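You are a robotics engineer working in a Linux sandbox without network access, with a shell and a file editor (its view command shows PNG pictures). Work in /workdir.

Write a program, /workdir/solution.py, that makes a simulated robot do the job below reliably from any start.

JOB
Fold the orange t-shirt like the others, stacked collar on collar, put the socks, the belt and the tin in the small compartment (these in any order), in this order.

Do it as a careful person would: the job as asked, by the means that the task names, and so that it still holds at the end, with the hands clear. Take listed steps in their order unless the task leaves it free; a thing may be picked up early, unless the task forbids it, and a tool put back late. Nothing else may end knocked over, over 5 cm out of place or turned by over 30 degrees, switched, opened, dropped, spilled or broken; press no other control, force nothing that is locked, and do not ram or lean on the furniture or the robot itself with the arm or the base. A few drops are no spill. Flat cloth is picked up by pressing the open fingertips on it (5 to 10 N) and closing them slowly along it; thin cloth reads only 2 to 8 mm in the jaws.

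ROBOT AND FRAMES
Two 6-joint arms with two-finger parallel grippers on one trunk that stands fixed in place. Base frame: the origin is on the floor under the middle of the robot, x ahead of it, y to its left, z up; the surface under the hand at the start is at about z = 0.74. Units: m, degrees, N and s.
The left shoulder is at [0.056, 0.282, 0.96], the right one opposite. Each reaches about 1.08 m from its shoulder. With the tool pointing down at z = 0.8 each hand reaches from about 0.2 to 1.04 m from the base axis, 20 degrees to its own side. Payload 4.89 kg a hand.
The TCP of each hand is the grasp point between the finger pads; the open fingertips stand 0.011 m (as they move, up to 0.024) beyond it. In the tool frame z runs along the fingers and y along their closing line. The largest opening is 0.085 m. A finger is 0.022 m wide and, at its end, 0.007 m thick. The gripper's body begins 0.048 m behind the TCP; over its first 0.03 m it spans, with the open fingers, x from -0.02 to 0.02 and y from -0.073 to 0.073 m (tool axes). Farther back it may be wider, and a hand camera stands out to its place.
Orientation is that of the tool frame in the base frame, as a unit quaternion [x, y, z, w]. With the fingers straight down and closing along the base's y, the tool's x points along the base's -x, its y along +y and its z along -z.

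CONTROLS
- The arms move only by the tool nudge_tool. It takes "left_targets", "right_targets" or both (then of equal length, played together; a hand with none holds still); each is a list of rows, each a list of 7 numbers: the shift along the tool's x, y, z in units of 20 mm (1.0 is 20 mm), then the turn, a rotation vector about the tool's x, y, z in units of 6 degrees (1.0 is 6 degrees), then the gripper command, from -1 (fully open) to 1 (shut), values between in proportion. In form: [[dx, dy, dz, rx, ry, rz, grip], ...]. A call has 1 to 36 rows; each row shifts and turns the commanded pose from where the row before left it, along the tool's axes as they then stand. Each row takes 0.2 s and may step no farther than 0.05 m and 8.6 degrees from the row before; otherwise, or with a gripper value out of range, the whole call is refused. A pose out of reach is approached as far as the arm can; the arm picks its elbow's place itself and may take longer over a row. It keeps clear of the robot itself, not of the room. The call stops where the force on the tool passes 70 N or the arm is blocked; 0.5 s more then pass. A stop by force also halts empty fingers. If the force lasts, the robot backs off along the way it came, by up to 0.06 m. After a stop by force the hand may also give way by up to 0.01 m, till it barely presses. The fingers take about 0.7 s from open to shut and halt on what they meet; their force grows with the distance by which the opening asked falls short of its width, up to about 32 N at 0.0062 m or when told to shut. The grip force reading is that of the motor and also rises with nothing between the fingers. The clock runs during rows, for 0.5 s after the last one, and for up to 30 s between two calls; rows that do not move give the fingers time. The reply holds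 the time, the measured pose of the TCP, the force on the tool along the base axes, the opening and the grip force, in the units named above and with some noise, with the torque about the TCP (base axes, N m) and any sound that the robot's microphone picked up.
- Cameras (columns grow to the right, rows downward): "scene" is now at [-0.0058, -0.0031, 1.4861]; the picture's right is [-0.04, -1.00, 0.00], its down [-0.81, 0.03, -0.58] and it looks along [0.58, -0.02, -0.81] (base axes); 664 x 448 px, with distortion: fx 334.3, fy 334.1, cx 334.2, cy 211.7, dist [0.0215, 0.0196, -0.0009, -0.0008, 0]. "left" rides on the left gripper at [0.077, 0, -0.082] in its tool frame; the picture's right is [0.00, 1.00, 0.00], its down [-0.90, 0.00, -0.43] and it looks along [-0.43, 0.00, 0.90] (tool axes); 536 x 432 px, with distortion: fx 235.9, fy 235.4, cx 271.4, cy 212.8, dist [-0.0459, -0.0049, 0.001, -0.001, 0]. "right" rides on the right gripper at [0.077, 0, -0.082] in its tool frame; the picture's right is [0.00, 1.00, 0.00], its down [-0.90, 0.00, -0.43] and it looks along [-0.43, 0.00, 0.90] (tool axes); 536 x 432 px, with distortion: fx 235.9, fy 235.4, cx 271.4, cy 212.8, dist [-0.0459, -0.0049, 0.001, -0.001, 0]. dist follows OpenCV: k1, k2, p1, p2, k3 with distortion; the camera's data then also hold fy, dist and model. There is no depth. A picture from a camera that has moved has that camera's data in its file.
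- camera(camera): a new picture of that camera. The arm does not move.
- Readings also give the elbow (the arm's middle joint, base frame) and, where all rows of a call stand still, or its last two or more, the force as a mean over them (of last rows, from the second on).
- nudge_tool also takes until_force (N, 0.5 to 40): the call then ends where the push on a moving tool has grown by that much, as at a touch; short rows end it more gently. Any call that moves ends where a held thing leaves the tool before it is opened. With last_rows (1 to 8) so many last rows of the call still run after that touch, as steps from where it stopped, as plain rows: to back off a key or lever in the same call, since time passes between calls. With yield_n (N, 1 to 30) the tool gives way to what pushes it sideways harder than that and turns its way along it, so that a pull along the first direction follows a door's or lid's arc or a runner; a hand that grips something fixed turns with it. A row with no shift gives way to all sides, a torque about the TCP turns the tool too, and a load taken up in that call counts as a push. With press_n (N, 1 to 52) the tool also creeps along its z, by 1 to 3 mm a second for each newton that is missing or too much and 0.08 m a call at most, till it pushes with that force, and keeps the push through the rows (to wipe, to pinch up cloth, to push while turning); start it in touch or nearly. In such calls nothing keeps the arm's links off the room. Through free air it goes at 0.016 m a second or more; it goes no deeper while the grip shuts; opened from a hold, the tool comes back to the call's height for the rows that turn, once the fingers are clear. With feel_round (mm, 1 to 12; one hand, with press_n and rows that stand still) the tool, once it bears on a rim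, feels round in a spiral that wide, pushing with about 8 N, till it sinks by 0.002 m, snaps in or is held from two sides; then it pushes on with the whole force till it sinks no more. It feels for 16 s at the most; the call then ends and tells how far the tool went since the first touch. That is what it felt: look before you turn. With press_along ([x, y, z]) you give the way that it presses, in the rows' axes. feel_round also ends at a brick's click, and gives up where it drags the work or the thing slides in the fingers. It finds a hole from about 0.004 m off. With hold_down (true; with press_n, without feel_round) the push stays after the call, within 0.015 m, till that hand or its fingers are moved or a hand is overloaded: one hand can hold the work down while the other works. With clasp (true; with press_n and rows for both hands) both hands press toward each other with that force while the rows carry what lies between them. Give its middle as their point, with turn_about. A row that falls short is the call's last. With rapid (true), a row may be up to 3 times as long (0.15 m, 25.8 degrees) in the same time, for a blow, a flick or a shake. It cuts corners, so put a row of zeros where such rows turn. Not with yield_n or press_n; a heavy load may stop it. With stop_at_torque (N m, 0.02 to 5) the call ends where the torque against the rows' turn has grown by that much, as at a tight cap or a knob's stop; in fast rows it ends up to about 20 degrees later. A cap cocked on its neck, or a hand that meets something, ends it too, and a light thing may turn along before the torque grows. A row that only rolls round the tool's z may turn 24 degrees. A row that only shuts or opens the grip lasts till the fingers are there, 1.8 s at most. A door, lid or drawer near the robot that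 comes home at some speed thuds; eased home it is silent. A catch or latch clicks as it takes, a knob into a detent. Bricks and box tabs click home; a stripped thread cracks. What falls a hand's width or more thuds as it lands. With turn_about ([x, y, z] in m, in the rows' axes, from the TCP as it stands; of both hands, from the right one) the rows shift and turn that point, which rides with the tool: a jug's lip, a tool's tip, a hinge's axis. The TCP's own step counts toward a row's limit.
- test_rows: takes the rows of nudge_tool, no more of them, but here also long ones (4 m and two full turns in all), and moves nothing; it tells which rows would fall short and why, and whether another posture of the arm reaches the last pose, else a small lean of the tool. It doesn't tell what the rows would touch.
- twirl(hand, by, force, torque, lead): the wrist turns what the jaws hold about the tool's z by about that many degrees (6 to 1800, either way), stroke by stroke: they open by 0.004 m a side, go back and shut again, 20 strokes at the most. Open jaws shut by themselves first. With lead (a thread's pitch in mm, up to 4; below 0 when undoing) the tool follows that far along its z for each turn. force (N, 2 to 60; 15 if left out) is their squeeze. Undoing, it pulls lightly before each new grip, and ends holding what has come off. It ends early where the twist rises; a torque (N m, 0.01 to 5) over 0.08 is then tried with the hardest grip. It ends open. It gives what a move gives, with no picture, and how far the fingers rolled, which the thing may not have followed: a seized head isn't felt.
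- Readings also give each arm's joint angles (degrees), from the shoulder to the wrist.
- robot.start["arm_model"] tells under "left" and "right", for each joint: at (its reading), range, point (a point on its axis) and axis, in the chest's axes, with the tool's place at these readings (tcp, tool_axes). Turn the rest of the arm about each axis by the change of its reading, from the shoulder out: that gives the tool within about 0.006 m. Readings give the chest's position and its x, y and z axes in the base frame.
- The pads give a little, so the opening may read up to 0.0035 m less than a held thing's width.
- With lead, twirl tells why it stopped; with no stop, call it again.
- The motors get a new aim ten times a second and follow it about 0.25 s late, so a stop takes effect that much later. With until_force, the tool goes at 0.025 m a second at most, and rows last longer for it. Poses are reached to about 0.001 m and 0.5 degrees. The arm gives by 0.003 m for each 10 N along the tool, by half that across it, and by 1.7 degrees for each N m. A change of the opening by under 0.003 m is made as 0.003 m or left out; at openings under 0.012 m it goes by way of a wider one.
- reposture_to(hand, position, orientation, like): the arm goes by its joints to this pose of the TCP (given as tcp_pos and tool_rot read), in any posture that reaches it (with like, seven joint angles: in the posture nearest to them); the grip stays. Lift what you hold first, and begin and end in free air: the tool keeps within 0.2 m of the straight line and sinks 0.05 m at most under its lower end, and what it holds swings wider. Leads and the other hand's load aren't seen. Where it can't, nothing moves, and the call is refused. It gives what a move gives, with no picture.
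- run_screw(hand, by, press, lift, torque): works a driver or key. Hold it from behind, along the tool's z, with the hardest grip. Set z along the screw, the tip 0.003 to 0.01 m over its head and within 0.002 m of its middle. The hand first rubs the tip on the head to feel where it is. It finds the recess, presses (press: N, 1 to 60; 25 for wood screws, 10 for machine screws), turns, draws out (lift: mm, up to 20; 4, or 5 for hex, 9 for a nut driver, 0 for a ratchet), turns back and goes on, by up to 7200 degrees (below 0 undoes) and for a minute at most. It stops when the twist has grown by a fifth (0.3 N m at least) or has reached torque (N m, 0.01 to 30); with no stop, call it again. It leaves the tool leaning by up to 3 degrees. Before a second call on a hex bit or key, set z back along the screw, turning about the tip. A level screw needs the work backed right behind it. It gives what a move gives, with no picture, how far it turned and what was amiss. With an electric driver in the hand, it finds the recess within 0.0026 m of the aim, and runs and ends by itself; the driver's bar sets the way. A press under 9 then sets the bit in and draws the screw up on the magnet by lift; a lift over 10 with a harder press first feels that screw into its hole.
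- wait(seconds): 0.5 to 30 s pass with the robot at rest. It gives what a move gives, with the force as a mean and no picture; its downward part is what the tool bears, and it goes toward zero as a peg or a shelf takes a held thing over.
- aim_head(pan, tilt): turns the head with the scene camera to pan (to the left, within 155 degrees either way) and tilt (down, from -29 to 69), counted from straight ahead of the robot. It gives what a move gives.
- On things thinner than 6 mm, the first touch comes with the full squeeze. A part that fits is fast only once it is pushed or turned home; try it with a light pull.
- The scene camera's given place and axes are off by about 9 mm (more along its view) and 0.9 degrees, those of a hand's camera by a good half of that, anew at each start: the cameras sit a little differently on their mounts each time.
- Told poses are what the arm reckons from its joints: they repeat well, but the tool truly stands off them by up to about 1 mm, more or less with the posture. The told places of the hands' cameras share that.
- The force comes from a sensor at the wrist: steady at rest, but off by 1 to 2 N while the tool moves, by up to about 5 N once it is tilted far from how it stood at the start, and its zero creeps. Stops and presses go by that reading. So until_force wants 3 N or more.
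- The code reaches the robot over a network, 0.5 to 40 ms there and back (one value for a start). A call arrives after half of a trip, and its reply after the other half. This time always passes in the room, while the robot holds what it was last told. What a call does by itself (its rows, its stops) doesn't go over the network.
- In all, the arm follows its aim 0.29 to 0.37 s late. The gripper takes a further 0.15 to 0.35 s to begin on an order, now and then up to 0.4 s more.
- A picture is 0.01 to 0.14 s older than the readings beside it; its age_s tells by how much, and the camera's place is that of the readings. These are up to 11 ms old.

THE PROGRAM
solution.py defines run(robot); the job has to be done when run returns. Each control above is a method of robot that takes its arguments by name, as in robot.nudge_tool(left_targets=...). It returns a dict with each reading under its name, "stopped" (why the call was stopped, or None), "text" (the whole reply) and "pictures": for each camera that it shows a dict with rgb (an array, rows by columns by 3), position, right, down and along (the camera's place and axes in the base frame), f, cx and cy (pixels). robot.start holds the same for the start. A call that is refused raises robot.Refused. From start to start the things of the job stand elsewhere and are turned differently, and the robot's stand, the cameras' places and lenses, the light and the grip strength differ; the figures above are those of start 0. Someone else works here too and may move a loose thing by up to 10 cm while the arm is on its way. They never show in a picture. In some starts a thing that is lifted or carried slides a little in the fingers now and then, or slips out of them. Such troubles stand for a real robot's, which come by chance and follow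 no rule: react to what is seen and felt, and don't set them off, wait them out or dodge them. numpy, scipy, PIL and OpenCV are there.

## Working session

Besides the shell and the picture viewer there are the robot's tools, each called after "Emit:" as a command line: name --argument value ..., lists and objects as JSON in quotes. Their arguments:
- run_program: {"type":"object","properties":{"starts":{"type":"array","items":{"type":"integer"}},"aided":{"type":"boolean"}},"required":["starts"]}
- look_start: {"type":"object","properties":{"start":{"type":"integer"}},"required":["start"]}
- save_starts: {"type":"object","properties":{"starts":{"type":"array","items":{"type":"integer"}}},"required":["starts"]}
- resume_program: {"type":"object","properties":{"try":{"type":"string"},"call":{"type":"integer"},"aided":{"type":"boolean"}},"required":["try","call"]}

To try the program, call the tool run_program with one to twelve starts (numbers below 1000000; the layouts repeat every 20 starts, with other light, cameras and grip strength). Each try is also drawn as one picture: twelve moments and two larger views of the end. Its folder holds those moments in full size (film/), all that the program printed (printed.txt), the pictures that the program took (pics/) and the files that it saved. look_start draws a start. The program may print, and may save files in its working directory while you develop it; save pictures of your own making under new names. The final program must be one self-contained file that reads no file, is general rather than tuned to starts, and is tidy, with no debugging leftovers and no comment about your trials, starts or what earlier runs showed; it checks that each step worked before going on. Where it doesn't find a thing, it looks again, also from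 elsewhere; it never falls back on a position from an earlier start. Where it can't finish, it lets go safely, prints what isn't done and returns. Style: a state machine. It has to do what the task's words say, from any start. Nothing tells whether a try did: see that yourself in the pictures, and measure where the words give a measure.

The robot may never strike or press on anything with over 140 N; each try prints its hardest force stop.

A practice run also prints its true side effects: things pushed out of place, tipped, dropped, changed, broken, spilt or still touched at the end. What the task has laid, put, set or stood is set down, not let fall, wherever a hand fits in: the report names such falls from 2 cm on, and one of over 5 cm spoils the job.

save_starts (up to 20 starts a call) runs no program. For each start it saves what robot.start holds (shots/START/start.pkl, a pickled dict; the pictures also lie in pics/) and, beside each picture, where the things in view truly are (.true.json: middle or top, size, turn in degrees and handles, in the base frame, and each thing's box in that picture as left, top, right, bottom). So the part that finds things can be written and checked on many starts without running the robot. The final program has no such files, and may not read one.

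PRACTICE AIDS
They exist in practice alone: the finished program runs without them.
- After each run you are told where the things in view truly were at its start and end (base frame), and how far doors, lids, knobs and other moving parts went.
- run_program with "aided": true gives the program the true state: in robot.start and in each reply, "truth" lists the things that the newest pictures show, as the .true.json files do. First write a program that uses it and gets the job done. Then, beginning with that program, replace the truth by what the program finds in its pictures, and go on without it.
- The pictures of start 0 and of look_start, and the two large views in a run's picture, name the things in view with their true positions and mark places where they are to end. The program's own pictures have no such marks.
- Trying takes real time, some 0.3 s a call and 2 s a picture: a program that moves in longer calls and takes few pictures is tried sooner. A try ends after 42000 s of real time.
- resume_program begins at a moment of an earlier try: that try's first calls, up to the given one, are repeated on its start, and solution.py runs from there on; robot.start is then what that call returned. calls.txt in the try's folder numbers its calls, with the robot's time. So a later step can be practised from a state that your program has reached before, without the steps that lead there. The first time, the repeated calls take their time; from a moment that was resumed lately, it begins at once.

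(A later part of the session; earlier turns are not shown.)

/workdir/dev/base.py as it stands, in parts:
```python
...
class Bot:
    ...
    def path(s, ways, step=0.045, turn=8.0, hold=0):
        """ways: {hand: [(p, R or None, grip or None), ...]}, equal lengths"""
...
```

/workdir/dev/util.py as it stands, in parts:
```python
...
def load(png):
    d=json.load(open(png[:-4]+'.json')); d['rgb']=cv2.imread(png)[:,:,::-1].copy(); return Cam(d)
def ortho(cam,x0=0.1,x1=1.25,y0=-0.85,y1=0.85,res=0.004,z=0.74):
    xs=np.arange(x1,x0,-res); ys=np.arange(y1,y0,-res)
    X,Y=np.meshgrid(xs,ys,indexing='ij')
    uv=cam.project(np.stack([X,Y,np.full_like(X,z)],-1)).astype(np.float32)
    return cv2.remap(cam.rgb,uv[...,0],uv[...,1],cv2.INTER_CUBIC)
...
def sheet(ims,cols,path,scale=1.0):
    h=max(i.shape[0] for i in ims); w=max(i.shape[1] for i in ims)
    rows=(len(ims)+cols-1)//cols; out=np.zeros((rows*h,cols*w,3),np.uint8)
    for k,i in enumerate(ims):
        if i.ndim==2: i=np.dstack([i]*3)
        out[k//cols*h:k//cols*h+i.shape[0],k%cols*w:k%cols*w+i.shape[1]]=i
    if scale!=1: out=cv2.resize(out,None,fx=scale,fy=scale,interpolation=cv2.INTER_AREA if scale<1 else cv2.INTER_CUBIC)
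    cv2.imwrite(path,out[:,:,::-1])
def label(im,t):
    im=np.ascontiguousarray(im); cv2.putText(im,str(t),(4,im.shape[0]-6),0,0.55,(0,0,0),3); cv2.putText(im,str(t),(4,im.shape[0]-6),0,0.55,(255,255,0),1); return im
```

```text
[ 43 t=69.2 real=1967] over stop=None | l [ 0.311 -0.047  0.863] F[0.3 0.1 0.2] w=35.6 | r [ 0.352 -0.182  0.863] F[-0.4 -0.6  0. ] w=36.3
[ 44 t=70.5 real=1979] near stop=None | l [ 0.312 -0.047  0.775] F[-0.3  0.2  0.5] w=35.6 | r [ 0.352 -0.181  0.775] F[-0.5 -0.6  0.1] w=36.3
[ 45 t=82.7 real=2248] pinch stop=None | l [ 0.312 -0.048  0.766] F[ 1.4 -0.3  5.7] w=0.0 | r [ 0.353 -0.181  0.768] F[-0.2 -0.1  6.1] w=2.0
[ 46 t=86.1 real=2323] half stop=None | l [0.677 0.065 0.779] F[-1.6 -0.2 -0.5] w=0.0 | r [ 0.718 -0.065  0.78 ] F[-0.1  0.5  0.4] w=2.0
[ 48 t=88.8 real=2367] release stop=None | l [0.707 0.075 0.869] F[-1.3 -0.8 -1.2] w=30.0 | r [ 0.747 -0.057  0.87 ] F[-0.1  0.1 -0.7] w=30.0
[ 49 t=90.5 real=2370] view stop=None | l [0.58  0.068 1.069] F[ 0.4  0.9 -0.7] w=85.1 | r [ 0.64  -0.125  1.07 ] F[-0.2 -0.4 -1.2] w=85.1
TRUTH half {'centre': [0.597, -0.049, 0.757], 'corners': [[0.551, -0.155, 0.763], [0.71, -0.141, 0.754], [0.652, 0.08, 0.752], [0.488, 0.016, 0.762]], 'top_z': 0.8, 'own_corners': [[0.619, 0.052, 0.771], [0.68, -0.122, 0.762], [0.567, -0.093, 0.757], [0.59, -0.06, 0.762]], 'lies_open': 0.28, 'neck': [0.67, -0.056, 0.765]}

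start 11: the program crashed; ended at 63 s after 25 calls; force stops 1, the hardest at 85 N; side effects: none; picture: runs/006_start11/film.png
truly, at the start (base frame, m): orange t-shirt middle [0.584, -0.057, 0.774], its own corners (two of the hem, then the upper outer ends) [[0.504, -0.065, 0.742], [0.576, -0.053, 0.741], [0.633, -0.154, 0.741], [0.529, 0.019, 0.741]], the middle of its top edge [0.671, -0.08, 0.748], 19% lying open; socks middle [0.85, 0.373, 0.759], turned -104.0 degrees; small compartment top [0.706, 0.284, 0.744], turned -92.0 degrees; belt middle [0.834, 0.301, 0.756], turned -104.0 degrees; tin middle [0.816, 0.229, 0.754], turned -104.0 degrees; pressing basket middle [0.801, -0.391, 0.79], turned -12.0 degrees; folded t-shirt middle [0.532, 0.288, 0.775], turned -91.0 degrees; gift box middle [0.57, 0.288, 0.758], turned -92.0 degrees; folded t-shirt middle [0.534, 0.288, 0.754], turned -92.0 degrees; extras tray middle [0.833, 0.301, 0.744], turned -104.0 degrees
truly, at the end (base frame, m): orange t-shirt middle [0.528, -0.184, 0.753], its own corners (two of the hem, then the upper outer ends) [[0.62, -0.153, 0.742], [0.765, -0.161, 0.742], [0.517, -0.312, 0.747], [0.389, -0.08, 0.753]], the middle of its top edge [0.431, -0.221, 0.771], 44% lying open; socks middle [0.85, 0.373, 0.759], turned -104.0 degrees; small compartment top [0.698, 0.27, 0.744], turned -93.0 degrees; belt middle [0.834, 0.301, 0.756], turned -104.0 degrees; tin middle [0.816, 0.229, 0.754], turned -104.0 degrees; pressing basket middle [0.801, -0.391, 0.79], turned -12.0 degrees; folded t-shirt middle [0.524, 0.279, 0.775], turned -92.0 degrees; folded t-shirt middle [0.526, 0.278, 0.754], turned -93.0 degrees; gift box middle [0.563, 0.277, 0.758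], turned -93.0 degrees
, 0.754], [0.624, -0.112, 0.815], [0.437, -0.26, 0.753], [0.412, 0.128, 0.743]], 'lies_open': 0.58, 'neck': [0.481, -0.041, 0.746]}
[ 17 t=53.3 real=1917] lay2 stop=None | l [0.722 0.121 0.771] F[-1.7  1.1  0. ] w=0.0 | r [ 0.769 -0.149  0.772] F[-0.3 -0.4 -0.1] w=4.0
[ 18 t=56.0 real=1971] release stop=None | l [0.751 0.127 0.862] F[-1.5  1.5 -0.1] w=30.0 | r [ 0.797 -0.144  0.821] F[ 0.5 -0.3  0.1] w=30.0
[ 19 t=59.0 real=1979] view stop=None | l [0.513 0.107 1.069] F[0.  0.  0.3] w=84.8 | r [ 0.568 -0.208  1.07 ] F[ 0.4 -0.3  0.1] w=85.1
TRUTH laid2 {'centre': [0.528, -0.184, 0.753], 'corners': [[0.403, -0.268, 0.77], [0.774, -0.166, 0.742], [0.757, -0.116, 0.747], [0.389, -0.079, 0.745]], 'top_z': 0.794, 'own_corners': [[0.62, -0.153, 0.742], [0.765, -0.161, 0.742], [0.517, -0.312, 0.747], [0.389, -0.08, 0.753]], 'lies_open': 0.44, 'neck': [0.431, -0.221, 0.771]}
shape [[ 0.2    0.021]
 [ 0.339 -0.021]
 [ 0.062 -0.109]
 [-0.007  0.147]]
[ 23 t=60.8 real=1986] over stop=stopped in row 6 (right hand): the force on the tool passed its limit at 85 N (the readings are from after the stop) (hand on the other arm); the commanded pose is now the measured one | l [ 0.585 -0.094  0.912] F[6.4 0.8 1.2] w=36.3 | r [ 0.448 -0.123  0.907] F[-6.5 -2.1  1.5] w=37.0
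[ 24 t=63.0 real=1991] near stop=None | l [ 0.595 -0.128  0.845] F[0.3 0.  0. ] w=36.3 | r [ 0.425 -0.106  0.821] F[ 0.4 -0.2  0.5] w=37.0
Traceback (most recent call last):
  File "solution.py", line 257, in run
    pinch(b, {h: (p, R) for h, p in pts.items()})
    ~~~~~^^^^^^^^^^^^^^^^^^^^^^^^^^^^^^^^^^^^^^^^
  File "solution.py", line 167, in pinch
    b.play(poses, "pinch", press_n=6)
    ~~~~~~^^^^^^^^^^^^^^^^^^^^^^^^^^^
  File "solution.py", line 70, in play
    s.call("nudge_tool", **{h + "_targets": s.rows(h, q[i:i + 36]) for h, q in poses.items()}, **kw)
    ~~~~~~^^^^^^^^^^^^^^^^^^^^^^^^^^^^^^^^^^^^^^^^^^^^^^^^^^^^^^^^^^^^^^^^^^^^^^^^^^^^^^^^^^^^^^^^^^
  File "solution.py", line 56, in call
    r = getattr(s.robot, name)(**kw); s.n += 1
Refused: row 1 steps farther than a row can; nothing moved

start 5: the program ran to its end; ended at 90 s after 52 calls; force stops 0; side effects: none; picture: runs/006_start5/film.png
truly, at the start (base frame, m): orange t-shirt middle [0.584, -0.106, 0.774], its own corners (two of the hem, then the upper outer ends) [[0.504, -0.114, 0.742], [0.576, -0.103, 0.741], [0.633, -0.204, 0.741], [0.529, -0.03, 0.741]], the middle of its top edge [0.671, -0.13, 0.748], 19% lying open; socks middle [0.806, 0.251, 0.759], turned -87.0 degrees; small compartment top [0.695, 0.284, 0.744], turned -88.0 degrees; belt middle [0.81, 0.177, 0.756], turned -87.0 degrees; tin middle [0.814, 0.104, 0.754], turned -87.0 degrees; folded t-shirt middle [0.522, 0.275, 0.775], turned -87.0 degrees; folded t-shirt middle [0.526, 0.278, 0.754], turned -88.0 degrees; gift box middle [0.56, 0.278, 0.758], turned -88.0 degrees; pressing basket middle [0.786, -0.447, 0.79], turned 29.0 degrees; extras tray middle [0.81, 0.177, 0.744], turned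 -87.0 degrees
truly, at the end (base frame, m): orange t-shirt middle [0.645, -0.117, 0.76], its own corners (two of the hem, then the upper outer ends) [[0.679, 0.024, 0.78], [0.738, -0.161, 0.757], [0.656, -0.166, 0.756], [0.614, -0.15, 0.801]], the middle of its top edge [0.696, -0.169, 0.786], 28% lying open; socks middle [0.806, 0.251, 0.759], turned -87.0 degrees; small compartment top [0.695, 0.284, 0.744], turned -88.0 degrees; belt middle [0.81, 0.177, 0.756], turned -87.0 degrees; tin middle [0.814, 0.104, 0.754], turned -87.0 degrees; pressing basket middle [0.786, -0.447, 0.79], turned 29.0 degrees; extras tray middle [0.81, 0.177, 0.744], turned -87.0 degrees; folded t-shirt middle [0.522, 0.275, 0.775], turned -87.0 degrees; gift box middle [0.56, 0.278, 0.758], turned -88.0 degrees; folded t-shirt middle [0.526, 0.278, 0.754], turned -88.0 degrees
698, -0.01, 0.782], [0.753, -0.206, 0.775], [0.552, -0.313, 0.751], [0.429, -0.124, 0.764]], 'lies_open': 0.63, 'neck': [0.383, -0.187, 0.745]}
[ 33 t=58.4 real=1873] over stop=None | l [ 0.732 -0.198  0.865] F[0.1 0.9 0.4] w=36.0 | r [ 0.567 -0.292  0.862] F[-0.2  0.2  0.4] w=36.0
[ 34 t=59.7 real=1894] near stop=None | l [ 0.735 -0.204  0.772] F[0.3 0.1 1. ] w=36.0 | r [ 0.567 -0.291  0.772] F[-0.1  0.   0.5] w=36.0
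[ 35 t=67.6 real=2134] pinch stop=None | l [ 0.735 -0.204  0.771] F[-0.7 -1.1  5.8] w=7.9 | r [ 0.566 -0.291  0.767] F[ 1.3 -0.2  5.6] w=7.2
[ 36 t=70.3 real=2219] fold stop=None | l [ 0.706 -0.122  0.77 ] F[0.3 0.4 3.6] w=4.0 | r [ 0.519 -0.157  0.769] F[ 3.5 -1.4  1.6] w=4.3
[ 38 t=73.0 real=2294] release stop=None | l [ 0.698 -0.094  0.858] F[0.3 0.6 0.3] w=26.0 | r [ 0.508 -0.129  0.859] F[ 3.4 -0.9  1. ] w=26.4
[ 39 t=75.1 real=2303] view stop=None | l [0.52  0.032 1.071] F[ 0.7 -0.2  0.1] w=85.2 | r [ 0.625 -0.269  1.071] F[ 0.1  0.2 -0.3] w=85.2
TRUTH side-1 {'centre': [0.559, -0.122, 0.751], 'corners': [[0.416, -0.264, 0.749], [0.722, -0.174, 0.756], [0.675, 0.043, 0.764], [0.388, -0.09, 0.755]], 'top_z': 0.787, 'own_corners': [[0.689, 0.012, 0.779], [0.723, -0.152, 0.759], [0.509, -0.203, 0.758], [0.432, -0.126, 0.765]], 'lies_open': 0.46, 'neck': [0.386, -0.193, 0.743]}
[ 43 t=76.8 real=2310] over stop=None | l [ 0.372 -0.122  0.862] F[ 0.7  0.1 -0.5] w=36.0 | r [ 0.419 -0.256  0.862] F[ 0.5 -0.2 -0.1] w=36.0
[ 44 t=78.1 real=2322] near stop=None | l [ 0.372 -0.124  0.775] F[-0.2  0.8 -0.2] w=36.0 | r [ 0.418 -0.255  0.775] F[-0.3  0.   0.2] w=36.0
[ 45 t=81.8 real=2397] pinch stop=None | l [ 0.373 -0.125  0.766] F[1.  0.6 4.7] w=0.0 | r [ 0.418 -0.255  0.768] F[-0.1  0.1  5.8] w=3.2
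[ 46 t=84.9 real=2512] half stop=None | l [ 0.722 -0.002  0.826] F[ 1.6 -0.3  0. ] w=0.0 | r [ 0.758 -0.14   0.835] F[ 2.1  3.1 -0.2] w=3.2
[ 48 t=87.0 real=2553] release stop=None | l [ 0.727 -0.     0.832] F[ 1.2 -0.4  0.3] w=30.0 | r [ 0.758 -0.14   0.838] F[ 1.7  3.2 -0.1] w=30.0
[ 49 t=89.8 real=2567] view stop=None | l [ 6.380e-01 -1.000e-03  1.069e+00] F[ 0.3 -0.1 -0.6] w=85.2 | r [ 0.703 -0.19   1.069] F[0. 0. 0.] w=85.2
TRUTH half {'centre': [0.645, -0.117, 0.76], 'corners': [[0.623, -0.211, 0.753], [0.761, -0.153, 0.803], [0.659, 0.053, 0.747], [0.545, -0.037, 0.745]], 'top_z': 0.816, 'own_corners': [[0.679, 0.024, 0.78], [0.738, -0.161, 0.757], [0.656, -0.166, 0.756], [0.614, -0.15, 0.801]], 'lies_open': 0.28, 'neck': [0.696, -0.169, 0.786]}

start 6: the program ran to its end; ended at 97 s after 52 calls; force stops 0; side effects: none; picture: runs/006_start6/film.png
truly, at the start (base frame, m): orange t-shirt middle [0.434, -0.007, 0.774], its own corners (two of the hem, then the upper outer ends) [[0.354, -0.014, 0.742], [0.426, -0.003, 0.741], [0.483, -0.104, 0.741], [0.379, 0.069, 0.741]], the middle of its top edge [0.521, -0.03, 0.748], 19% lying open; socks middle [0.671, 0.373, 0.759], turned -85.0 degrees; small compartment top [0.562, 0.308, 0.744], turned -91.0 degrees; belt middle [0.678, 0.299, 0.756], turned -85.0 degrees; tin middle [0.683, 0.225, 0.754], turned -85.0 degrees; extras tray middle [0.677, 0.299, 0.744], turned -85.0 degrees; gift box middle [0.427, 0.31, 0.758], turned -91.0 degrees; folded t-shirt middle [0.389, 0.31, 0.775], turned -90.0 degrees; folded t-shirt middle [0.391, 0.31, 0.754], turned -91.0 degrees; pressing basket middle [0.679, -0.334, 0.79], turned 23.0 degrees
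truly, at the end (base frame, m): orange t-shirt middle [0.529, -0.02, 0.759], its own corners (two of the hem, then the upper outer ends) [[0.558, 0.059, 0.763], [0.585, -0.102, 0.766], [0.509, -0.07, 0.763], [0.474, -0.021, 0.751]], the middle of its top edge [0.61, 0.009, 0.773], 24% lying open; socks middle [0.671, 0.373, 0.759], turned -85.0 degrees; small compartment top [0.562, 0.308, 0.744], turned -91.0 degrees; belt middle [0.678, 0.299, 0.756], turned -85.0 degrees; tin middle [0.683, 0.225, 0.754], turned -85.0 degrees; folded t-shirt middle [0.389, 0.31, 0.775], turned -90.0 degrees; pressing basket middle [0.679, -0.334, 0.79], turned 23.0 degrees; gift box middle [0.427, 0.31, 0.758], turned -91.0 degrees; folded t-shirt middle [0.391, 0.31, 0.754], turned -91.0 degrees; extras tray middle [0.677, 0.299, 0.744], turned -85.0 degrees
corners': [[0.563, 0.054, 0.778], [0.611, -0.137, 0.759], [0.39, -0.274, 0.743], [0.337, -0.061, 0.772]], 'lies_open': 0.63, 'neck': [0.245, -0.09, 0.742]}
[ 33 t=64.7 real=2068] over stop=None | l [ 0.593 -0.134  0.862] F[ 0.1  0.7 -0.5] w=36.0 | r [ 0.406 -0.253  0.862] F[-0.6  0.3 -0.1] w=36.4
[ 34 t=66.0 real=2077] near stop=None | l [ 0.594 -0.134  0.771] F[0.  0.5 0.2] w=36.0 | r [ 0.405 -0.253  0.771] F[0.5 0.4 0.7] w=36.4
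[ 35 t=70.0 real=2172] pinch stop=None | l [ 0.594 -0.133  0.766] F[-1.   0.9  6.2] w=3.2 | r [ 0.404 -0.252  0.767] F[-0.8  1.   6.1] w=3.6
[ 36 t=72.8 real=2241] fold stop=None | l [ 0.578 -0.078  0.776] F[-0.1 -0.5 -0.3] w=3.2 | r [ 0.354 -0.074  0.776] F[ 0.3 -0.7  1.5] w=3.6
[ 38 t=75.3 real=2295] release stop=None | l [ 0.57  -0.049  0.865] F[-0.6  0.5  0.1] w=26.3 | r [ 0.346 -0.045  0.866] F[-0.6  0.3 -0.1] w=26.3
[ 39 t=77.2 real=2308] view stop=None | l [0.393 0.111 1.07 ] F[-0.2 -0.1 -0.5] w=85.0 | r [ 0.479 -0.199  1.069] F[-1.2  0.7 -0.2] w=85.3
TRUTH side-1 {'centre': [0.437, -0.046, 0.751], 'corners': [[0.284, -0.169, 0.754], [0.632, -0.088, 0.754], [0.575, 0.092, 0.768], [0.248, -0.01, 0.753]], 'top_z': 0.785, 'own_corners': [[0.565, 0.054, 0.778], [0.588, -0.091, 0.773], [0.327, -0.077, 0.785], [0.328, -0.042, 0.762]], 'lies_open': 0.47, 'neck': [0.247, -0.091, 0.742]}
[ 43 t=78.9 real=2315] over stop=None | l [ 0.238 -0.02   0.864] F[-0.2  0.   0.3] w=36.4 | r [ 0.275 -0.156  0.864] F[ 0.4 -0.1  0.1] w=36.4
[ 44 t=80.2 real=2329] near stop=None | l [ 0.237 -0.021  0.774] F[-0.6  0.5  0.3] w=36.4 | r [ 0.275 -0.154  0.775] F[-0.5  1.   1.1] w=36.4
[ 45 t=89.7 real=2528] pinch stop=None | l [ 0.238 -0.022  0.767] F[-0.5  0.6  5.7] w=2.2 | r [ 0.276 -0.154  0.767] F[-0.4  1.5  5.8] w=2.5
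[ 46 t=93.2 real=2592] half stop=None | l [0.595 0.079 0.787] F[-0.3  0.   0.7] w=2.2 | r [ 0.634 -0.057  0.788] F[-1.1  0.7  0.4] w=2.5
[ 48 t=95.9 real=2637] release stop=None | l [0.624 0.087 0.877] F[-0.6  0.5  0.1] w=29.9 | r [ 0.663 -0.049  0.877] F[-0.9 -0.8  1. ] w=30.2
[ 49 t=97.4 real=2640] view stop=None | l [0.508 0.086 1.069] F[-0.6  0.4  0.1] w=85.3 | r [ 0.562 -0.105  1.07 ] F[-0.7  0.3  0.3] w=85.0
TRUTH half {'centre': [0.529, -0.02, 0.759], 'corners': [[0.481, -0.126, 0.754], [0.645, -0.067, 0.762], [0.56, 0.101, 0.755], [0.427, 0.04, 0.755]], 'top_z': 0.8, 'own_corners': [[0.558, 0.059, 0.763], [0.585, -0.102, 0.766], [0.509, -0.07, 0.763], [0.474, -0.021, 0.751]], 'lies_open': 0.24, 'neck': [0.61, 0.009, 0.773]}

start 14: the program crashed; ended at 23 s after 14 calls; force stops 0; side effects: none; picture: runs/006_start14/film.png
truly, at the start (base frame, m): orange t-shirt middle [0.476, -0.074, 0.774], its own corners (two of the hem, then the upper outer ends) [[0.556, -0.066, 0.742], [0.484, -0.078, 0.741], [0.427, 0.023, 0.741], [0.531, -0.15, 0.741]], the middle of its top edge [0.388, -0.05, 0.748], 20% lying open; socks middle [0.726, 0.346, 0.759], turned -81.0 degrees; small compartment top [0.6, 0.328, 0.744], turned -94.0 degrees; belt middle [0.738, 0.273, 0.756], turned -81.0 degrees; tin middle [0.749, 0.2, 0.754], turned -81.0 degrees; folded t-shirt middle [0.427, 0.34, 0.775], turned -94.0 degrees; gift box middle [0.465, 0.338, 0.758], turned -94.0 degrees; folded t-shirt middle [0.429, 0.337, 0.754], turned -95.0 degrees; pressing basket middle [0.749, -0.396, 0.79], turned -18.0 degrees; extras tray middle [0.737, 0.273, 0.744], turned -81.0 degrees
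truly, at the end (base frame, m): orange t-shirt middle [0.51, 0.061, 0.748], its own corners (two of the hem, then the upper outer ends) [[0.699, -0.08, 0.751], [0.393, -0.139, 0.749], [0.275, 0.101, 0.748], [0.682, 0.121, 0.749]], the middle of its top edge [0.493, 0.032, 0.746], 62% lying open; socks middle [0.726, 0.346, 0.759], turned -81.0 degrees; small compartment top [0.6, 0.328, 0.744], turned -94.0 degrees; belt middle [0.738, 0.273, 0.756], turned -81.0 degrees; folded t-shirt middle [0.427, 0.34, 0.775], turned -94.0 degrees; folded t-shirt middle [0.429, 0.337, 0.754], turned -95.0 degrees; gift box middle [0.465, 0.338, 0.758], turned -94.0 degrees; extras tray middle [0.737, 0.273, 0.744], turned -81.0 degrees
 0.31  -0.176  1.122] F[0.1 0.4 0.2] w=2.7 | r [ 0.677 -0.143  1.121] F[-1.  -0.2  0. ] w=3.6
TRUTH hang1 {'centre': [0.527, -0.15, 1.006], 'corners': [[0.306, -0.198, 1.092], [0.697, -0.184, 1.07], [0.706, -0.101, 1.092], [0.308, -0.159, 1.1]], 'top_z': 1.11, 'own_corners': [[0.688, -0.114, 0.835], [0.394, -0.167, 0.808], [0.308, -0.172, 1.096], [0.695, -0.148, 1.075]], 'lies_open': 0.19, 'neck': [0.521, -0.153, 0.987]}
[  6 t=12.8 real=968] lay1 stop=None | l [0.28  0.113 0.779] F[0.1 0.5 0.3] w=2.7 | r [0.656 0.145 0.78 ] F[-1.6 -0.5  0.5] w=3.6
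[  7 t=16.3 real=1057] release stop=None | l [0.25  0.11  0.869] F[-1.  0.  0.] w=39.9 | r [0.686 0.149 0.869] F[-0.1 -0.9  0.2] w=39.6
[  8 t=18.5 real=1063] view stop=None | l [0.318 0.123 0.928] F[-1.   0.  -0.4] w=56.4 | r [0.611 0.034 0.942] F[ 0.1 -0.2 -0.1] w=56.7
TRUTH laid1 {'centre': [0.51, 0.061, 0.748], 'corners': [[0.393, -0.139, 0.749], [0.699, -0.08, 0.751], [0.691, 0.18, 0.749], [0.275, 0.118, 0.751]], 'top_z': 0.775, 'own_corners': [[0.699, -0.08, 0.751], [0.393, -0.139, 0.749], [0.275, 0.101, 0.748], [0.682, 0.121, 0.749]], 'lies_open': 0.62, 'neck': [0.493, 0.032, 0.746]}
phi2 10.913303457530887 hem 0.31163600562194343
[ 12 t=20.9 real=1072] over stop=None | l [0.33  0.12  0.926] F[-0.7  0.4 -0.2] w=77.1 | r [0.577 0.006 0.93 ] F[0.3 0.  0.2] w=76.8
[ 13 t=22.5 real=1075] near stop=None | l [0.34  0.117 0.923] F[-1.1  0.7  0.9] w=35.7 | r [ 0.559 -0.007  0.915] F[ 0.  -0.5  0.5] w=36.9
Traceback (most recent call last):
  File "solution.py", line 228, in run
    pinch(b, spots)
    ~~~~~^^^^^^^^^^
  File "solution.py", line 167, in pinch
    b.play(poses, "pinch", press_n=6)
    ~~~~~~^^^^^^^^^^^^^^^^^^^^^^^^^^^
  File "solution.py", line 70, in play
    s.call("nudge_tool", **{h + "_targets": s.rows(h, q[i:i + 36]) for h, q in poses.items()}, **kw)
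    ~~~~~~^^^^^^^^^^^^^^^^^^^^^^^^^^^^^^^^^^^^^^^^^^^^^^^^^^^^^^^^^^^^^^^^^^^^^^^^^^^^^^^^^^^^^^^^^^
  File "solution.py", line 56, in call
    r = getattr(s.robot, name)(**kw); s.n += 1
Refused: row 1 steps farther than a row can; nothing moved

start 15: the program crashed; ended at 23 s after 14 calls; force stops 0; side effects: none; picture: runs/006_start15/film.png
truly, at the start (base frame, m): orange t-shirt middle [0.426, 0.076, 0.774], its own corners (two of the hem, then the upper outer ends) [[0.506, 0.084, 0.742], [0.434, 0.072, 0.741], [0.377, 0.173, 0.741], [0.481, 0.0, 0.741]], the middle of its top edge [0.339, 0.1, 0.748], 20% lying open; socks middle [0.737, 0.464, 0.759], turned -114.0 degrees; small compartment top [0.548, 0.526, 0.744], turned -82.0 degrees; belt middle [0.708, 0.396, 0.756], turned -114.0 degrees; tin middle [0.677, 0.328, 0.754], turned -114.0 degrees; folded t-shirt middle [0.376, 0.502, 0.775], turned -82.0 degrees; gift box middle [0.414, 0.508, 0.758], turned -82.0 degrees; folded t-shirt middle [0.38, 0.509, 0.754], turned -83.0 degrees; extras tray middle [0.707, 0.396, 0.744], turned -114.0 degrees; pressing basket middle [0.723, -0.287, 0.79], turned -13.0 degrees
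truly, at the end (base frame, m): orange t-shirt middle [0.474, 0.242, 0.757], its own corners (two of the hem, then the upper outer ends) [[0.64, 0.257, 0.742], [0.361, 0.254, 0.741], [0.252, 0.207, 0.746], [0.639, 0.232, 0.741]], the middle of its top edge [0.47, 0.197, 0.741], 31% lying open; socks middle [0.737, 0.464, 0.759], turned -114.0 degrees; small compartment top [0.548, 0.526, 0.744], turned -82.0 degrees; belt middle [0.708, 0.396, 0.756], turned -114.0 degrees; tin middle [0.677, 0.328, 0.754], turned -114.0 degrees; folded t-shirt middle [0.376, 0.502, 0.775], turned -82.0 degrees; folded t-shirt middle [0.38, 0.509, 0.754], turned -83.0 degrees; gift box middle [0.414, 0.508, 0.758], turned -82.0 degrees; extras tray middle [0.707, 0.396, 0.744], turned -114.0 degrees
0.247 0.228 1.09 ] F[ 0.8  0.  -0.7] w=3.2 | r [0.586 0.236 1.086] F[-0.8 -0.5 -0.4] w=4.0
TRUTH hang1 {'centre': [0.444, 0.233, 0.965], 'corners': [[0.239, 0.201, 1.064], [0.601, 0.189, 1.026], [0.621, 0.27, 1.055], [0.247, 0.244, 1.066]], 'top_z': 1.081, 'own_corners': [[0.603, 0.264, 0.798], [0.307, 0.234, 0.775], [0.247, 0.227, 1.064], [0.605, 0.224, 1.036]], 'lies_open': 0.2, 'neck': [0.438, 0.213, 0.941]}
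[  6 t=15.5 real=1002] lay1 stop=None | l [0.229 0.223 1.065] F[ 0.9 -0.7 -0.5] w=3.2 | r [0.588 0.236 1.082] F[-0.4 -0.6 -0.1] w=4.3
[  7 t=17.6 real=1051] release stop=None | l [0.224 0.223 1.071] F[ 0.7 -0.7 -0.8] w=40.0 | r [0.589 0.236 1.084] F[-0.1 -0.4  0.2] w=40.4
[  8 t=19.5 real=1056] view stop=None | l [0.307 0.238 1.07 ] F[ 0.4 -0.8 -0.1] w=60.7 | r [0.517 0.101 1.078] F[-0.2 -0.5  0.2] w=61.2
TRUTH laid1 {'centre': [0.474, 0.242, 0.757], 'corners': [[0.247, 0.183, 0.746], [0.653, 0.21, 0.748], [0.655, 0.287, 0.745], [0.238, 0.219, 0.743]], 'top_z': 0.794, 'own_corners': [[0.64, 0.257, 0.742], [0.361, 0.254, 0.741], [0.252, 0.207, 0.746], [0.639, 0.232, 0.741]], 'lies_open': 0.31, 'neck': [0.47, 0.197, 0.741]}
phi2 0.6160599083992366 hem 0.27901612856607416
[ 12 t=21.2 real=1064] over stop=None | l [0.378 0.242 1.024] F[ 0.2 -0.8  0.5] w=68.8 | r [0.469 0.148 1.006] F[ 0.2 -0.4  0.1] w=69.1
[ 13 t=22.9 real=1069] near stop=None | l [0.408 0.249 0.98 ] F[-32.7  18.5 -13.1] w=34.3 | r [0.457 0.168 0.959] F[ 32.6 -20.2  13.1] w=36.4
Traceback (most recent call last):
  File "solution.py", line 228, in run
    pinch(b, spots)
    ~~~~~^^^^^^^^^^
  File "solution.py", line 167, in pinch
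    b.play(poses, "pinch", press_n=6)
    ~~~~~~^^^^^^^^^^^^^^^^^^^^^^^^^^^
  File "solution.py", line 70, in play
    s.call("nudge_tool", **{h + "_targets": s.rows(h, q[i:i + 36]) for h, q in poses.items()}, **kw)
    ~~~~~~^^^^^^^^^^^^^^^^^^^^^^^^^^^^^^^^^^^^^^^^^^^^^^^^^^^^^^^^^^^^^^^^^^^^^^^^^^^^^^^^^^^^^^^^^^
  File "solution.py", line 56, in call
    r = getattr(s.robot, name)(**kw); s.n += 1
Refused: row 1 steps farther than a row can; nothing moved

start 19: the program crashed; ended at 21 s after 14 calls; force stops 0; side effects: none; picture: runs/006_start19/film.png
truly, at the start (base frame, m): orange t-shirt middle [0.476, -0.074, 0.774], its own corners (two of the hem, then the upper outer ends) [[0.556, -0.066, 0.742], [0.484, -0.078, 0.741], [0.427, 0.023, 0.741], [0.531, -0.15, 0.741]], the middle of its top edge [0.388, -0.05, 0.748], 20% lying open; socks middle [0.71, 0.325, 0.759], turned -92.0 degrees; small compartment top [0.601, 0.313, 0.744], turned -94.0 degrees; belt middle [0.708, 0.251, 0.756], turned -92.0 degrees; tin middle [0.705, 0.177, 0.754], turned -92.0 degrees; folded t-shirt middle [0.427, 0.323, 0.775], turned -93.0 degrees; gift box middle [0.465, 0.321, 0.758], turned -94.0 degrees; folded t-shirt middle [0.429, 0.321, 0.754], turned -94.0 degrees; extras tray middle [0.708, 0.251, 0.744], turned -92.0 degrees; pressing basket middle [0.603, -0.385, 0.79], turned 3.0 degrees
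truly, at the end (base frame, m): orange t-shirt middle [0.495, -0.102, 0.748], its own corners (two of the hem, then the upper outer ends) [[0.622, 0.112, 0.742], [0.337, 0.073, 0.742], [0.287, -0.203, 0.745], [0.667, -0.165, 0.756]], the middle of its top edge [0.496, -0.106, 0.744], 70% lying open; socks middle [0.71, 0.325, 0.759], turned -92.0 degrees; small compartment top [0.601, 0.313, 0.744], turned -94.0 degrees; belt middle [0.708, 0.251, 0.756], turned -92.0 degrees; tin middle [0.705, 0.177, 0.754], turned -92.0 degrees; pressing basket middle [0.603, -0.385, 0.79], turned 3.0 degrees; folded t-shirt middle [0.427, 0.323, 0.775], turned -93.0 degrees; folded t-shirt middle [0.429, 0.321, 0.754], turned -94.0 degrees; gift box middle [0.465, 0.321, 0.758], turned -94.0 degrees; extras tray middle [0.708, 0.251, 0.744], turned -92.0 degrees
2] F[ 0.7  0.3 -0.2] w=3.2 | r [0.63  0.127 1.121] F[-1.4 -0.6 -0.4] w=4.0
TRUTH hang1 {'centre': [0.478, 0.117, 1.01], 'corners': [[0.258, 0.07, 1.099], [0.647, 0.085, 1.062], [0.659, 0.166, 1.091], [0.263, 0.112, 1.107]], 'top_z': 1.112, 'own_corners': [[0.63, 0.156, 0.836], [0.34, 0.116, 0.818], [0.263, 0.093, 1.097], [0.63, 0.12, 1.089]], 'lies_open': 0.2, 'neck': [0.474, 0.1, 0.988]}
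[  6 t=12.9 real=739] lay1 stop=None | l [ 0.284 -0.195  0.778] F[1.1 0.3 0.4] w=3.2 | r [ 0.663 -0.162  0.778] F[-1.3  0.1  0.8] w=4.0
[  7 t=15.6 real=817] release stop=None | l [ 0.254 -0.198  0.869] F[-0.1 -0.4 -0.2] w=40.0 | r [ 0.694 -0.159  0.868] F[-0.3  0.6 -0.3] w=40.0
[  8 t=17.3 real=834] view stop=None | l [ 0.284 -0.154  0.897] F[-0.1 -0.3 -0.2] w=48.0 | r [ 0.652 -0.166  0.905] F[ 0.2  0.6 -0.2] w=48.0
TRUTH laid1 {'centre': [0.495, -0.102, 0.748], 'corners': [[0.289, -0.227, 0.746], [0.694, -0.184, 0.746], [0.621, 0.114, 0.752], [0.329, 0.078, 0.747]], 'top_z': 0.776, 'own_corners': [[0.622, 0.112, 0.742], [0.337, 0.073, 0.742], [0.287, -0.203, 0.745], [0.667, -0.165, 0.756]], 'lies_open': 0.7, 'neck': [0.496, -0.106, 0.744]}
phi2 7.792078078218438 hem 0.28765604460883487
[ 12 t=19.3 real=844] over stop=None | l [ 0.393 -0.07   0.885] F[-0.2  0.  -0.2] w=69.5 | r [ 0.554 -0.093  0.891] F[ 0.5 -0.2  0. ] w=68.5
[ 13 t=20.8 real=848] near stop=None | l [ 0.411 -0.056  0.877] F[-0.2  0.   0.3] w=36.5 | r [ 0.552 -0.091  0.89 ] F[-0.2 -0.9  0.2] w=36.5
Traceback (most recent call last):
  File "solution.py", line 228, in run
    pinch(b, spots)
    ~~~~~^^^^^^^^^^
  File "solution.py", line 167, in pinch
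    b.play(poses, "pinch", press_n=6)
    ~~~~~~^^^^^^^^^^^^^^^^^^^^^^^^^^^
  File "solution.py", line 70, in play
    s.call("nudge_tool", **{h + "_targets": s.rows(h, q[i:i + 36]) for h, q in poses.items()}, **kw)
    ~~~~~~^^^^^^^^^^^^^^^^^^^^^^^^^^^^^^^^^^^^^^^^^^^^^^^^^^^^^^^^^^^^^^^^^^^^^^^^^^^^^^^^^^^^^^^^^^
  File "solution.py", line 56, in call
    r = getattr(s.robot, name)(**kw); s.n += 1
Refused: row 1 steps farther than a row can; nothing moved

start 7: the program crashed; ended at 49 s after 25 calls; force stops 0; side effects: none; picture: runs/006_start7/film.png
truly, at the start (base frame, m): orange t-shirt middle [0.426, -0.124, 0.774], its own corners (two of the hem, then the upper outer ends) [[0.506, -0.116, 0.742], [0.434, -0.128, 0.741], [0.377, -0.027, 0.741], [0.48, -0.2, 0.741]], the middle of its top edge [0.338, -0.1, 0.748], 20% lying open; socks middle [0.664, 0.166, 0.759], turned 85.0 degrees; small compartment top [0.547, 0.206, 0.744], turned -93.0 degrees; belt middle [0.67, 0.24, 0.756], turned 85.0 degrees; tin middle [0.677, 0.313, 0.754], turned 85.0 degrees; pressing basket middle [0.661, -0.495, 0.79], turned -10.0 degrees; folded t-shirt middle [0.374, 0.214, 0.775], turned -92.0 degrees; gift box middle [0.412, 0.213, 0.758], turned -93.0 degrees; folded t-shirt middle [0.376, 0.212, 0.754], turned -93.0 degrees; extras tray middle [0.671, 0.24, 0.744], turned 85.0 degrees
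truly, at the end (base frame, m): orange t-shirt middle [0.453, -0.003, 0.758], its own corners (two of the hem, then the upper outer ends) [[0.571, 0.068, 0.75], [0.367, 0.059, 0.752], [0.255, -0.103, 0.745], [0.6, 0.068, 0.76]], the middle of its top edge [0.459, -0.055, 0.743], 30% lying open; socks middle [0.664, 0.166, 0.759], turned 85.0 degrees; small compartment top [0.547, 0.206, 0.744], turned -93.0 degrees; belt middle [0.67, 0.24, 0.756], turned 85.0 degrees; tin middle [0.677, 0.313, 0.754], turned 85.0 degrees; gift box middle [0.412, 0.213, 0.758], turned -93.0 degrees; folded t-shirt middle [0.374, 0.214, 0.775], turned -92.0 degrees; folded t-shirt middle [0.376, 0.212, 0.754], turned -93.0 degrees; extras tray middle [0.671, 0.24, 0.744], turned 85.0 degrees
0.212, -0.257, 0.746]], 'top_z': 0.892, 'own_corners': [[0.603, -0.215, 0.825], [0.344, -0.242, 0.741], [0.227, -0.265, 0.746], [0.573, -0.208, 0.865]], 'lies_open': 0.28, 'neck': [0.435, -0.283, 0.756]}
[ 17 t=39.6 real=1724] lay2 stop=None | l [0.589 0.026 0.776] F[-2.4 -0.7  5.4] w=3.9 | r [ 0.636 -0.243  0.774] F[-0.5  0.4  0.6] w=0.0
[ 18 t=43.1 real=1847] release stop=None | l [0.618 0.032 0.864] F[-0.4  0.1 -0.4] w=30.0 | r [ 0.665 -0.238  0.864] F[-0.1  0.5  0.2] w=30.0
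[ 19 t=45.1 real=1862] view stop=None | l [0.402 0.018 1.069] F[-0.1  0.2 -0.8] w=84.8 | r [ 0.458 -0.297  1.07 ] F[0.4 0.4 0. ] w=85.1
TRUTH laid2 {'centre': [0.453, -0.003, 0.758], 'corners': [[0.253, -0.124, 0.744], [0.615, 0.017, 0.759], [0.609, 0.08, 0.76], [0.262, -0.044, 0.742]], 'top_z': 0.803, 'own_corners': [[0.571, 0.068, 0.75], [0.367, 0.059, 0.752], [0.255, -0.103, 0.745], [0.6, 0.068, 0.76]], 'lies_open': 0.3, 'neck': [0.459, -0.055, 0.743]}
shape [[ 0.132 -0.101]
 [ 0.106  0.101]
 [-0.065  0.199]
 [ 0.134 -0.13 ]]
[ 23 t=47.3 real=1873] over stop=stopped in row 9 (left hand): the arm was blocked (arm near the other arm); the commanded pose is now the measured one | l [0.505 0.038 0.951] F[ 0.   0.6 -0.7] w=44.8 | r [ 0.551 -0.075  0.951] F[-0.2  1.  -0.2] w=44.8
[ 24 t=48.6 real=1877] near stop=None | l [0.522 0.045 0.905] F[-3.8 12.  -3.5] w=35.3 | r [ 0.572 -0.032  0.904] F[  3.3 -12.3   4.3] w=36.1
Traceback (most recent call last):
  File "solution.py", line 257, in run
    pinch(b, {h: (p, R) for h, p in pts.items()})
    ~~~~~^^^^^^^^^^^^^^^^^^^^^^^^^^^^^^^^^^^^^^^^
  File "solution.py", line 167, in pinch
    b.play(poses, "pinch", press_n=6)
    ~~~~~~^^^^^^^^^^^^^^^^^^^^^^^^^^^
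  File "solution.py", line 70, in play
    s.call("nudge_tool", **{h + "_targets": s.rows(h, q[i:i + 36]) for h, q in poses.items()}, **kw)
    ~~~~~~^^^^^^^^^^^^^^^^^^^^^^^^^^^^^^^^^^^^^^^^^^^^^^^^^^^^^^^^^^^^^^^^^^^^^^^^^^^^^^^^^^^^^^^^^^
  File "solution.py", line 56, in call
    r = getattr(s.robot, name)(**kw); s.n += 1
Refused: row 1 steps farther than a row can; nothing moved

start 4: the program crashed; ended at 45 s after 25 calls; force stops 0; side effects: none; picture: runs/006_start4/film.png
truly, at the start (base frame, m): orange t-shirt middle [0.526, -0.024, 0.774], its own corners (two of the hem, then the upper outer ends) [[0.606, -0.016, 0.742], [0.534, -0.028, 0.741], [0.477, 0.073, 0.741], [0.581, -0.1, 0.741]], the middle of its top edge [0.439, 0.0, 0.748], 20% lying open; socks middle [0.798, 0.436, 0.759], turned -97.0 degrees; small compartment top [0.641, 0.336, 0.744], turned -85.0 degrees; belt middle [0.789, 0.363, 0.756], turned -97.0 degrees; tin middle [0.779, 0.289, 0.754], turned -97.0 degrees; pressing basket middle [0.732, -0.31, 0.79], turned 0.0 degrees; folded t-shirt middle [0.468, 0.32, 0.775], turned -85.0 degrees; gift box middle [0.506, 0.324, 0.758], turned -85.0 degrees; folded t-shirt middle [0.472, 0.324, 0.754], turned -86.0 degrees; extras tray middle [0.789, 0.363, 0.744], turned -97.0 degrees
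truly, at the end (base frame, m): orange t-shirt middle [0.622, 0.026, 0.753], its own corners (two of the hem, then the upper outer ends) [[0.628, 0.187, 0.749], [0.496, -0.046, 0.741], [0.641, -0.18, 0.752], [0.558, 0.193, 0.75]], the middle of its top edge [0.56, -0.004, 0.743], 39% lying open; socks middle [0.798, 0.436, 0.759], turned -97.0 degrees; small compartment top [0.641, 0.336, 0.744], turned -85.0 degrees; belt middle [0.789, 0.363, 0.756], turned -97.0 degrees; tin middle [0.779, 0.289, 0.754], turned -97.0 degrees; folded t-shirt middle [0.468, 0.32, 0.775], turned -85.0 degrees; gift box middle [0.506, 0.324, 0.758], turned -85.0 degrees; folded t-shirt middle [0.472, 0.324, 0.754], turned -86.0 degrees; extras tray middle [0.789, 0.363, 0.744], turned -97.0 degrees; pressing basket middle [0.732, -0.31, 0.79], turned 0.0 degrees
'centre': [0.292, -0.074, 1.145], 'corners': [[0.328, -0.265, 1.091], [0.372, -0.252, 1.159], [0.259, 0.105, 1.146], [0.222, 0.113, 1.174]], 'top_z': 1.219, 'own_corners': [[0.251, 0.081, 1.197], [0.269, -0.123, 0.985], [0.353, -0.254, 1.088], [0.235, 0.099, 1.138]], 'lies_open': 0.19, 'neck': [0.312, -0.079, 1.069]}
[ 17 t=35.9 real=1835] lay2 stop=None | l [0.645 0.178 0.773] F[ 3.  -8.1  1.1] w=4.8 | r [ 0.719 -0.091  0.773] F[-3.6 10.5 -0.4] w=3.7
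[ 18 t=38.9 real=1926] release stop=None | l [0.676 0.189 0.861] F[ 1.7 -0.8 -1.4] w=29.7 | r [ 0.748 -0.084  0.86 ] F[-1.1  2.5 -0.1] w=30.4
[ 19 t=41.6 real=1935] view stop=None | l [0.44  0.145 1.07 ] F[0.9 0.2 0.3] w=85.1 | r [ 0.521 -0.164  1.072] F[-0.8  0.6 -0.1] w=85.1
TRUTH laid2 {'centre': [0.622, 0.026, 0.753], 'corners': [[0.633, -0.19, 0.751], [0.702, -0.169, 0.748], [0.619, 0.211, 0.758], [0.553, 0.202, 0.745]], 'top_z': 0.79, 'own_corners': [[0.628, 0.187, 0.749], [0.496, -0.046, 0.741], [0.641, -0.18, 0.752], [0.558, 0.193, 0.75]], 'lies_open': 0.39, 'neck': [0.56, -0.004, 0.743]}
shape [[ 0.193 -0.063]
 [-0.044  0.063]
 [-0.174 -0.086]
 [ 0.197  0.007]]
[ 23 t=43.9 real=1944] over stop=None | l [0.581 0.165 0.922] F[-9.8  7.4  5.9] w=49.9 | r [0.559 0.078 0.933] F[ 9.2 -7.9 -6.4] w=49.2
[ 24 t=45.5 real=1948] near stop=None | l [0.588 0.168 0.904] F[-21.5  16.   18.5] w=36.1 | r [0.563 0.081 0.921] F[ 20.6 -15.4 -17.9] w=36.1
Traceback (most recent call last):
  File "solution.py", line 257, in run
    pinch(b, {h: (p, R) for h, p in pts.items()})
    ~~~~~^^^^^^^^^^^^^^^^^^^^^^^^^^^^^^^^^^^^^^^^
  File "solution.py", line 167, in pinch
    b.play(poses, "pinch", press_n=6)
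    ~~~~~~^^^^^^^^^^^^^^^^^^^^^^^^^^^
  File "solution.py", line 70, in play
    s.call("nudge_tool", **{h + "_targets": s.rows(h, q[i:i + 36]) for h, q in poses.items()}, **kw)
    ~~~~~~^^^^^^^^^^^^^^^^^^^^^^^^^^^^^^^^^^^^^^^^^^^^^^^^^^^^^^^^^^^^^^^^^^^^^^^^^^^^^^^^^^^^^^^^^^
  File "solution.py", line 56, in call
    r = getattr(s.robot, name)(**kw); s.n += 1
Refused: row 1 steps farther than a row can; nothing moved

start 13: the program ran to its end; ended at 100 s after 52 calls; force stops 0; side effects: none; picture: runs/006_start13/film.png
truly, at the start (base frame, m): orange t-shirt middle [0.576, 0.026, 0.774], its own corners (two of the hem, then the upper outer ends) [[0.656, 0.034, 0.742], [0.584, 0.022, 0.741], [0.527, 0.123, 0.741], [0.631, -0.05, 0.741]], the middle of its top edge [0.489, 0.05, 0.748], 20% lying open; socks middle [0.736, 0.233, 0.759], turned 0.0 degrees; small compartment top [0.708, 0.478, 0.744], turned -81.0 degrees; belt middle [0.81, 0.233, 0.756], turned 0.0 degrees; tin middle [0.884, 0.232, 0.754], turned 0.0 degrees; folded t-shirt middle [0.537, 0.449, 0.775], turned -80.0 degrees; gift box middle [0.575, 0.456, 0.758], turned -81.0 degrees; folded t-shirt middle [0.541, 0.456, 0.754], turned -82.0 degrees; extras tray middle [0.81, 0.233, 0.744], turned 0.0 degrees; pressing basket middle [0.897, -0.33, 0.79], turned 13.0 degrees
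truly, at the end (base frame, m): orange t-shirt middle [0.679, -0.025, 0.755], its own corners (two of the hem, then the upper outer ends) [[0.801, 0.042, 0.75], [0.815, -0.03, 0.75], [0.668, -0.005, 0.745], [0.684, -0.034, 0.761]], the middle of its top edge [0.689, -0.078, 0.766], 30% lying open; socks middle [0.736, 0.233, 0.759], turned 0.0 degrees; small compartment top [0.708, 0.478, 0.744], turned -81.0 degrees; belt middle [0.81, 0.233, 0.756], turned 0.0 degrees; tin middle [0.884, 0.232, 0.754], turned 0.0 degrees; extras tray middle [0.81, 0.233, 0.744], turned 0.0 degrees; pressing basket middle [0.897, -0.33, 0.79], turned 13.0 degrees
.179, 0.756]], 'top_z': 0.774, 'own_corners': [[0.802, 0.029, 0.75], [0.79, -0.154, 0.749], [0.477, -0.195, 0.742], [0.48, 0.002, 0.761]], 'lies_open': 0.74, 'neck': [0.385, 0.033, 0.745]}
[ 33 t=64.4 real=1938] over stop=None | l [ 0.773 -0.145  0.863] F[0.1 0.1 0. ] w=35.8 | r [ 0.498 -0.181  0.863] F[-0.6  0.2  0. ] w=36.5
[ 34 t=65.7 real=1953] near stop=None | l [ 0.776 -0.144  0.771] F[-0.2  0.3 -0.2] w=35.8 | r [ 0.498 -0.18   0.772] F[0.2 0.  0.3] w=36.5
[ 35 t=69.3 real=2064] pinch stop=None | l [ 0.776 -0.145  0.765] F[-1.6  1.2  6.6] w=2.9 | r [ 0.499 -0.18   0.769] F[-0.9  0.3  5.4] w=3.8
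[ 36 t=73.0 real=2161] fold stop=None | l [ 0.782 -0.057  0.772] F[ 0.4 -0.1 -0.7] w=2.9 | r [0.515 0.025 0.773] F[0.7 0.5 3.2] w=3.8
[ 38 t=75.7 real=2222] release stop=None | l [ 0.785 -0.027  0.861] F[ 0.7 -0.5 -1. ] w=25.9 | r [0.518 0.055 0.862] F[ 0.6  0.6 -0.7] w=25.9
[ 39 t=77.7 real=2226] view stop=None | l [0.594 0.17  1.07 ] F[ 0.1  0.  -0.7] w=85.1 | r [ 0.567 -0.149  1.07 ] F[ 0.   0.5 -0.5] w=85.1
TRUTH side-1 {'centre': [0.585, 0.007, 0.747], 'corners': [[0.8, -0.103, 0.744], [0.818, 0.078, 0.75], [0.405, 0.114, 0.748], [0.394, -0.064, 0.754]], 'top_z': 0.783, 'own_corners': [[0.807, 0.017, 0.75], [0.799, -0.052, 0.75], [0.497, 0.011, 0.772], [0.48, -0.002, 0.757]], 'lies_open': 0.53, 'neck': [0.389, 0.03, 0.745]}
[ 43 t=79.5 real=2234] over stop=None | l [0.405 0.102 0.863] F[-0.3 -0.3  0. ] w=35.5 | r [ 0.392 -0.042  0.863] F[ 0.2  0.  -0.4] w=36.5
[ 44 t=81.8 real=2258] near stop=None | l [0.404 0.098 0.776] F[-0.2 -0.1  0.2] w=35.5 | r [ 0.393 -0.04   0.775] F[-0.4  0.4  0.1] w=36.5
[ 45 t=90.8 real=2452] pinch stop=None | l [0.405 0.098 0.767] F[0.1 0.3 5.7] w=0.0 | r [ 0.394 -0.039  0.768] F[ 0.5 -0.5  6.9] w=2.6
[ 46 t=94.3 real=2522] half stop=None | l [0.781 0.066 0.81 ] F[ 0.2 -2.1 -1.4] w=0.0 | r [ 0.775 -0.073  0.782] F[0.  0.6 0.1] w=2.6
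[ 48 t=96.5 real=2562] release stop=None | l [0.782 0.066 0.812] F[ 0.1 -1.5 -1.5] w=30.1 | r [ 0.78  -0.074  0.788] F[ 0.  -0.1 -1.5] w=30.4
[ 49 t=99.4 real=2575] view stop=None | l [0.696 0.105 1.071] F[-0.5  0.2 -0.7] w=85.1 | r [ 0.681 -0.095  1.069] F[-0.1  0.2  0. ] w=85.1
TRUTH half {'centre': [0.679, -0.025, 0.755], 'corners': [[0.615, -0.125, 0.754], [0.829, -0.08, 0.755], [0.794, 0.103, 0.75], [0.57, 0.046, 0.756]], 'top_z': 0.801, 'own_corners': [[0.801, 0.042, 0.75], [0.815, -0.03, 0.75], [0.668, -0.005, 0.745], [0.684, -0.034, 0.761]], 'lies_open': 0.3, 'neck': [0.689, -0.078, 0.766]}
```

```bash
cd /workdir/dev
cat > v1.py <<'EOF'
from util import *
run=sys.argv[1]; sts=[int(a) for a in sys.argv[3:]]; mode=sys.argv[2]
ims=[]
for s in sts:
    d=f'/workdir/runs/{run}_start{s}/pics/'
    fs=sorted(glob.glob(d+'*_scene.png'))[1:]
    lefts={int(os.path.basename(f)[:3]) for f in glob.glob(d+'*_left.png')}
    t=json.load(open(f'/workdir/shots/{s}/pics/000_scene.true.json'))['things'][0]['centre']
    row=[]
    for f in fs:
        c=load(f)
        row.append(label(ortho(c,t[0]-0.27,t[0]+0.33,t[1]-0.34,t[1]+0.3,0.0026),f'{s}:{os.path.basename(f)[:3]}'))
    print(s,[os.path.basename(f)[:3] for f in fs],sorted(lefts))
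    row=[row[i] if i<len(row) else row[0]*0 for i in map(int,mode.split(','))]
    ims+=row
sheet(ims,len(mode.split(',')),'/tmp/a.png')
EOF
python3 v1.py 006 1,3,4,5,7,9 0 3 8 5 6 13
```

```text
0 ['006', '013', '019', '026', '032', '038', '044', '049', '055', '060'] [0, 11, 24, 36, 47, 58]
3 ['006', '013', '019', '026', '032', '038', '044', '049', '055', '060'] [0, 11, 24, 36, 47, 58]
8 ['006', '013', '019', '026', '032', '037', '043', '049', '055', '060'] [0, 11, 24, 35, 47, 58]
5 ['006', '013', '019', '026', '032', '037', '043', '048', '054', '059'] [0, 11, 24, 35, 46, 57]
6 ['006', '013', '019', '026', '032', '038', '044', '049', '055', '060'] [0, 11, 24, 35, 47, 58]
13 ['006', '013', '019', '026', '032', '038', '044', '049', '055', '061'] [0, 11, 24, 36, 47, 59]
```

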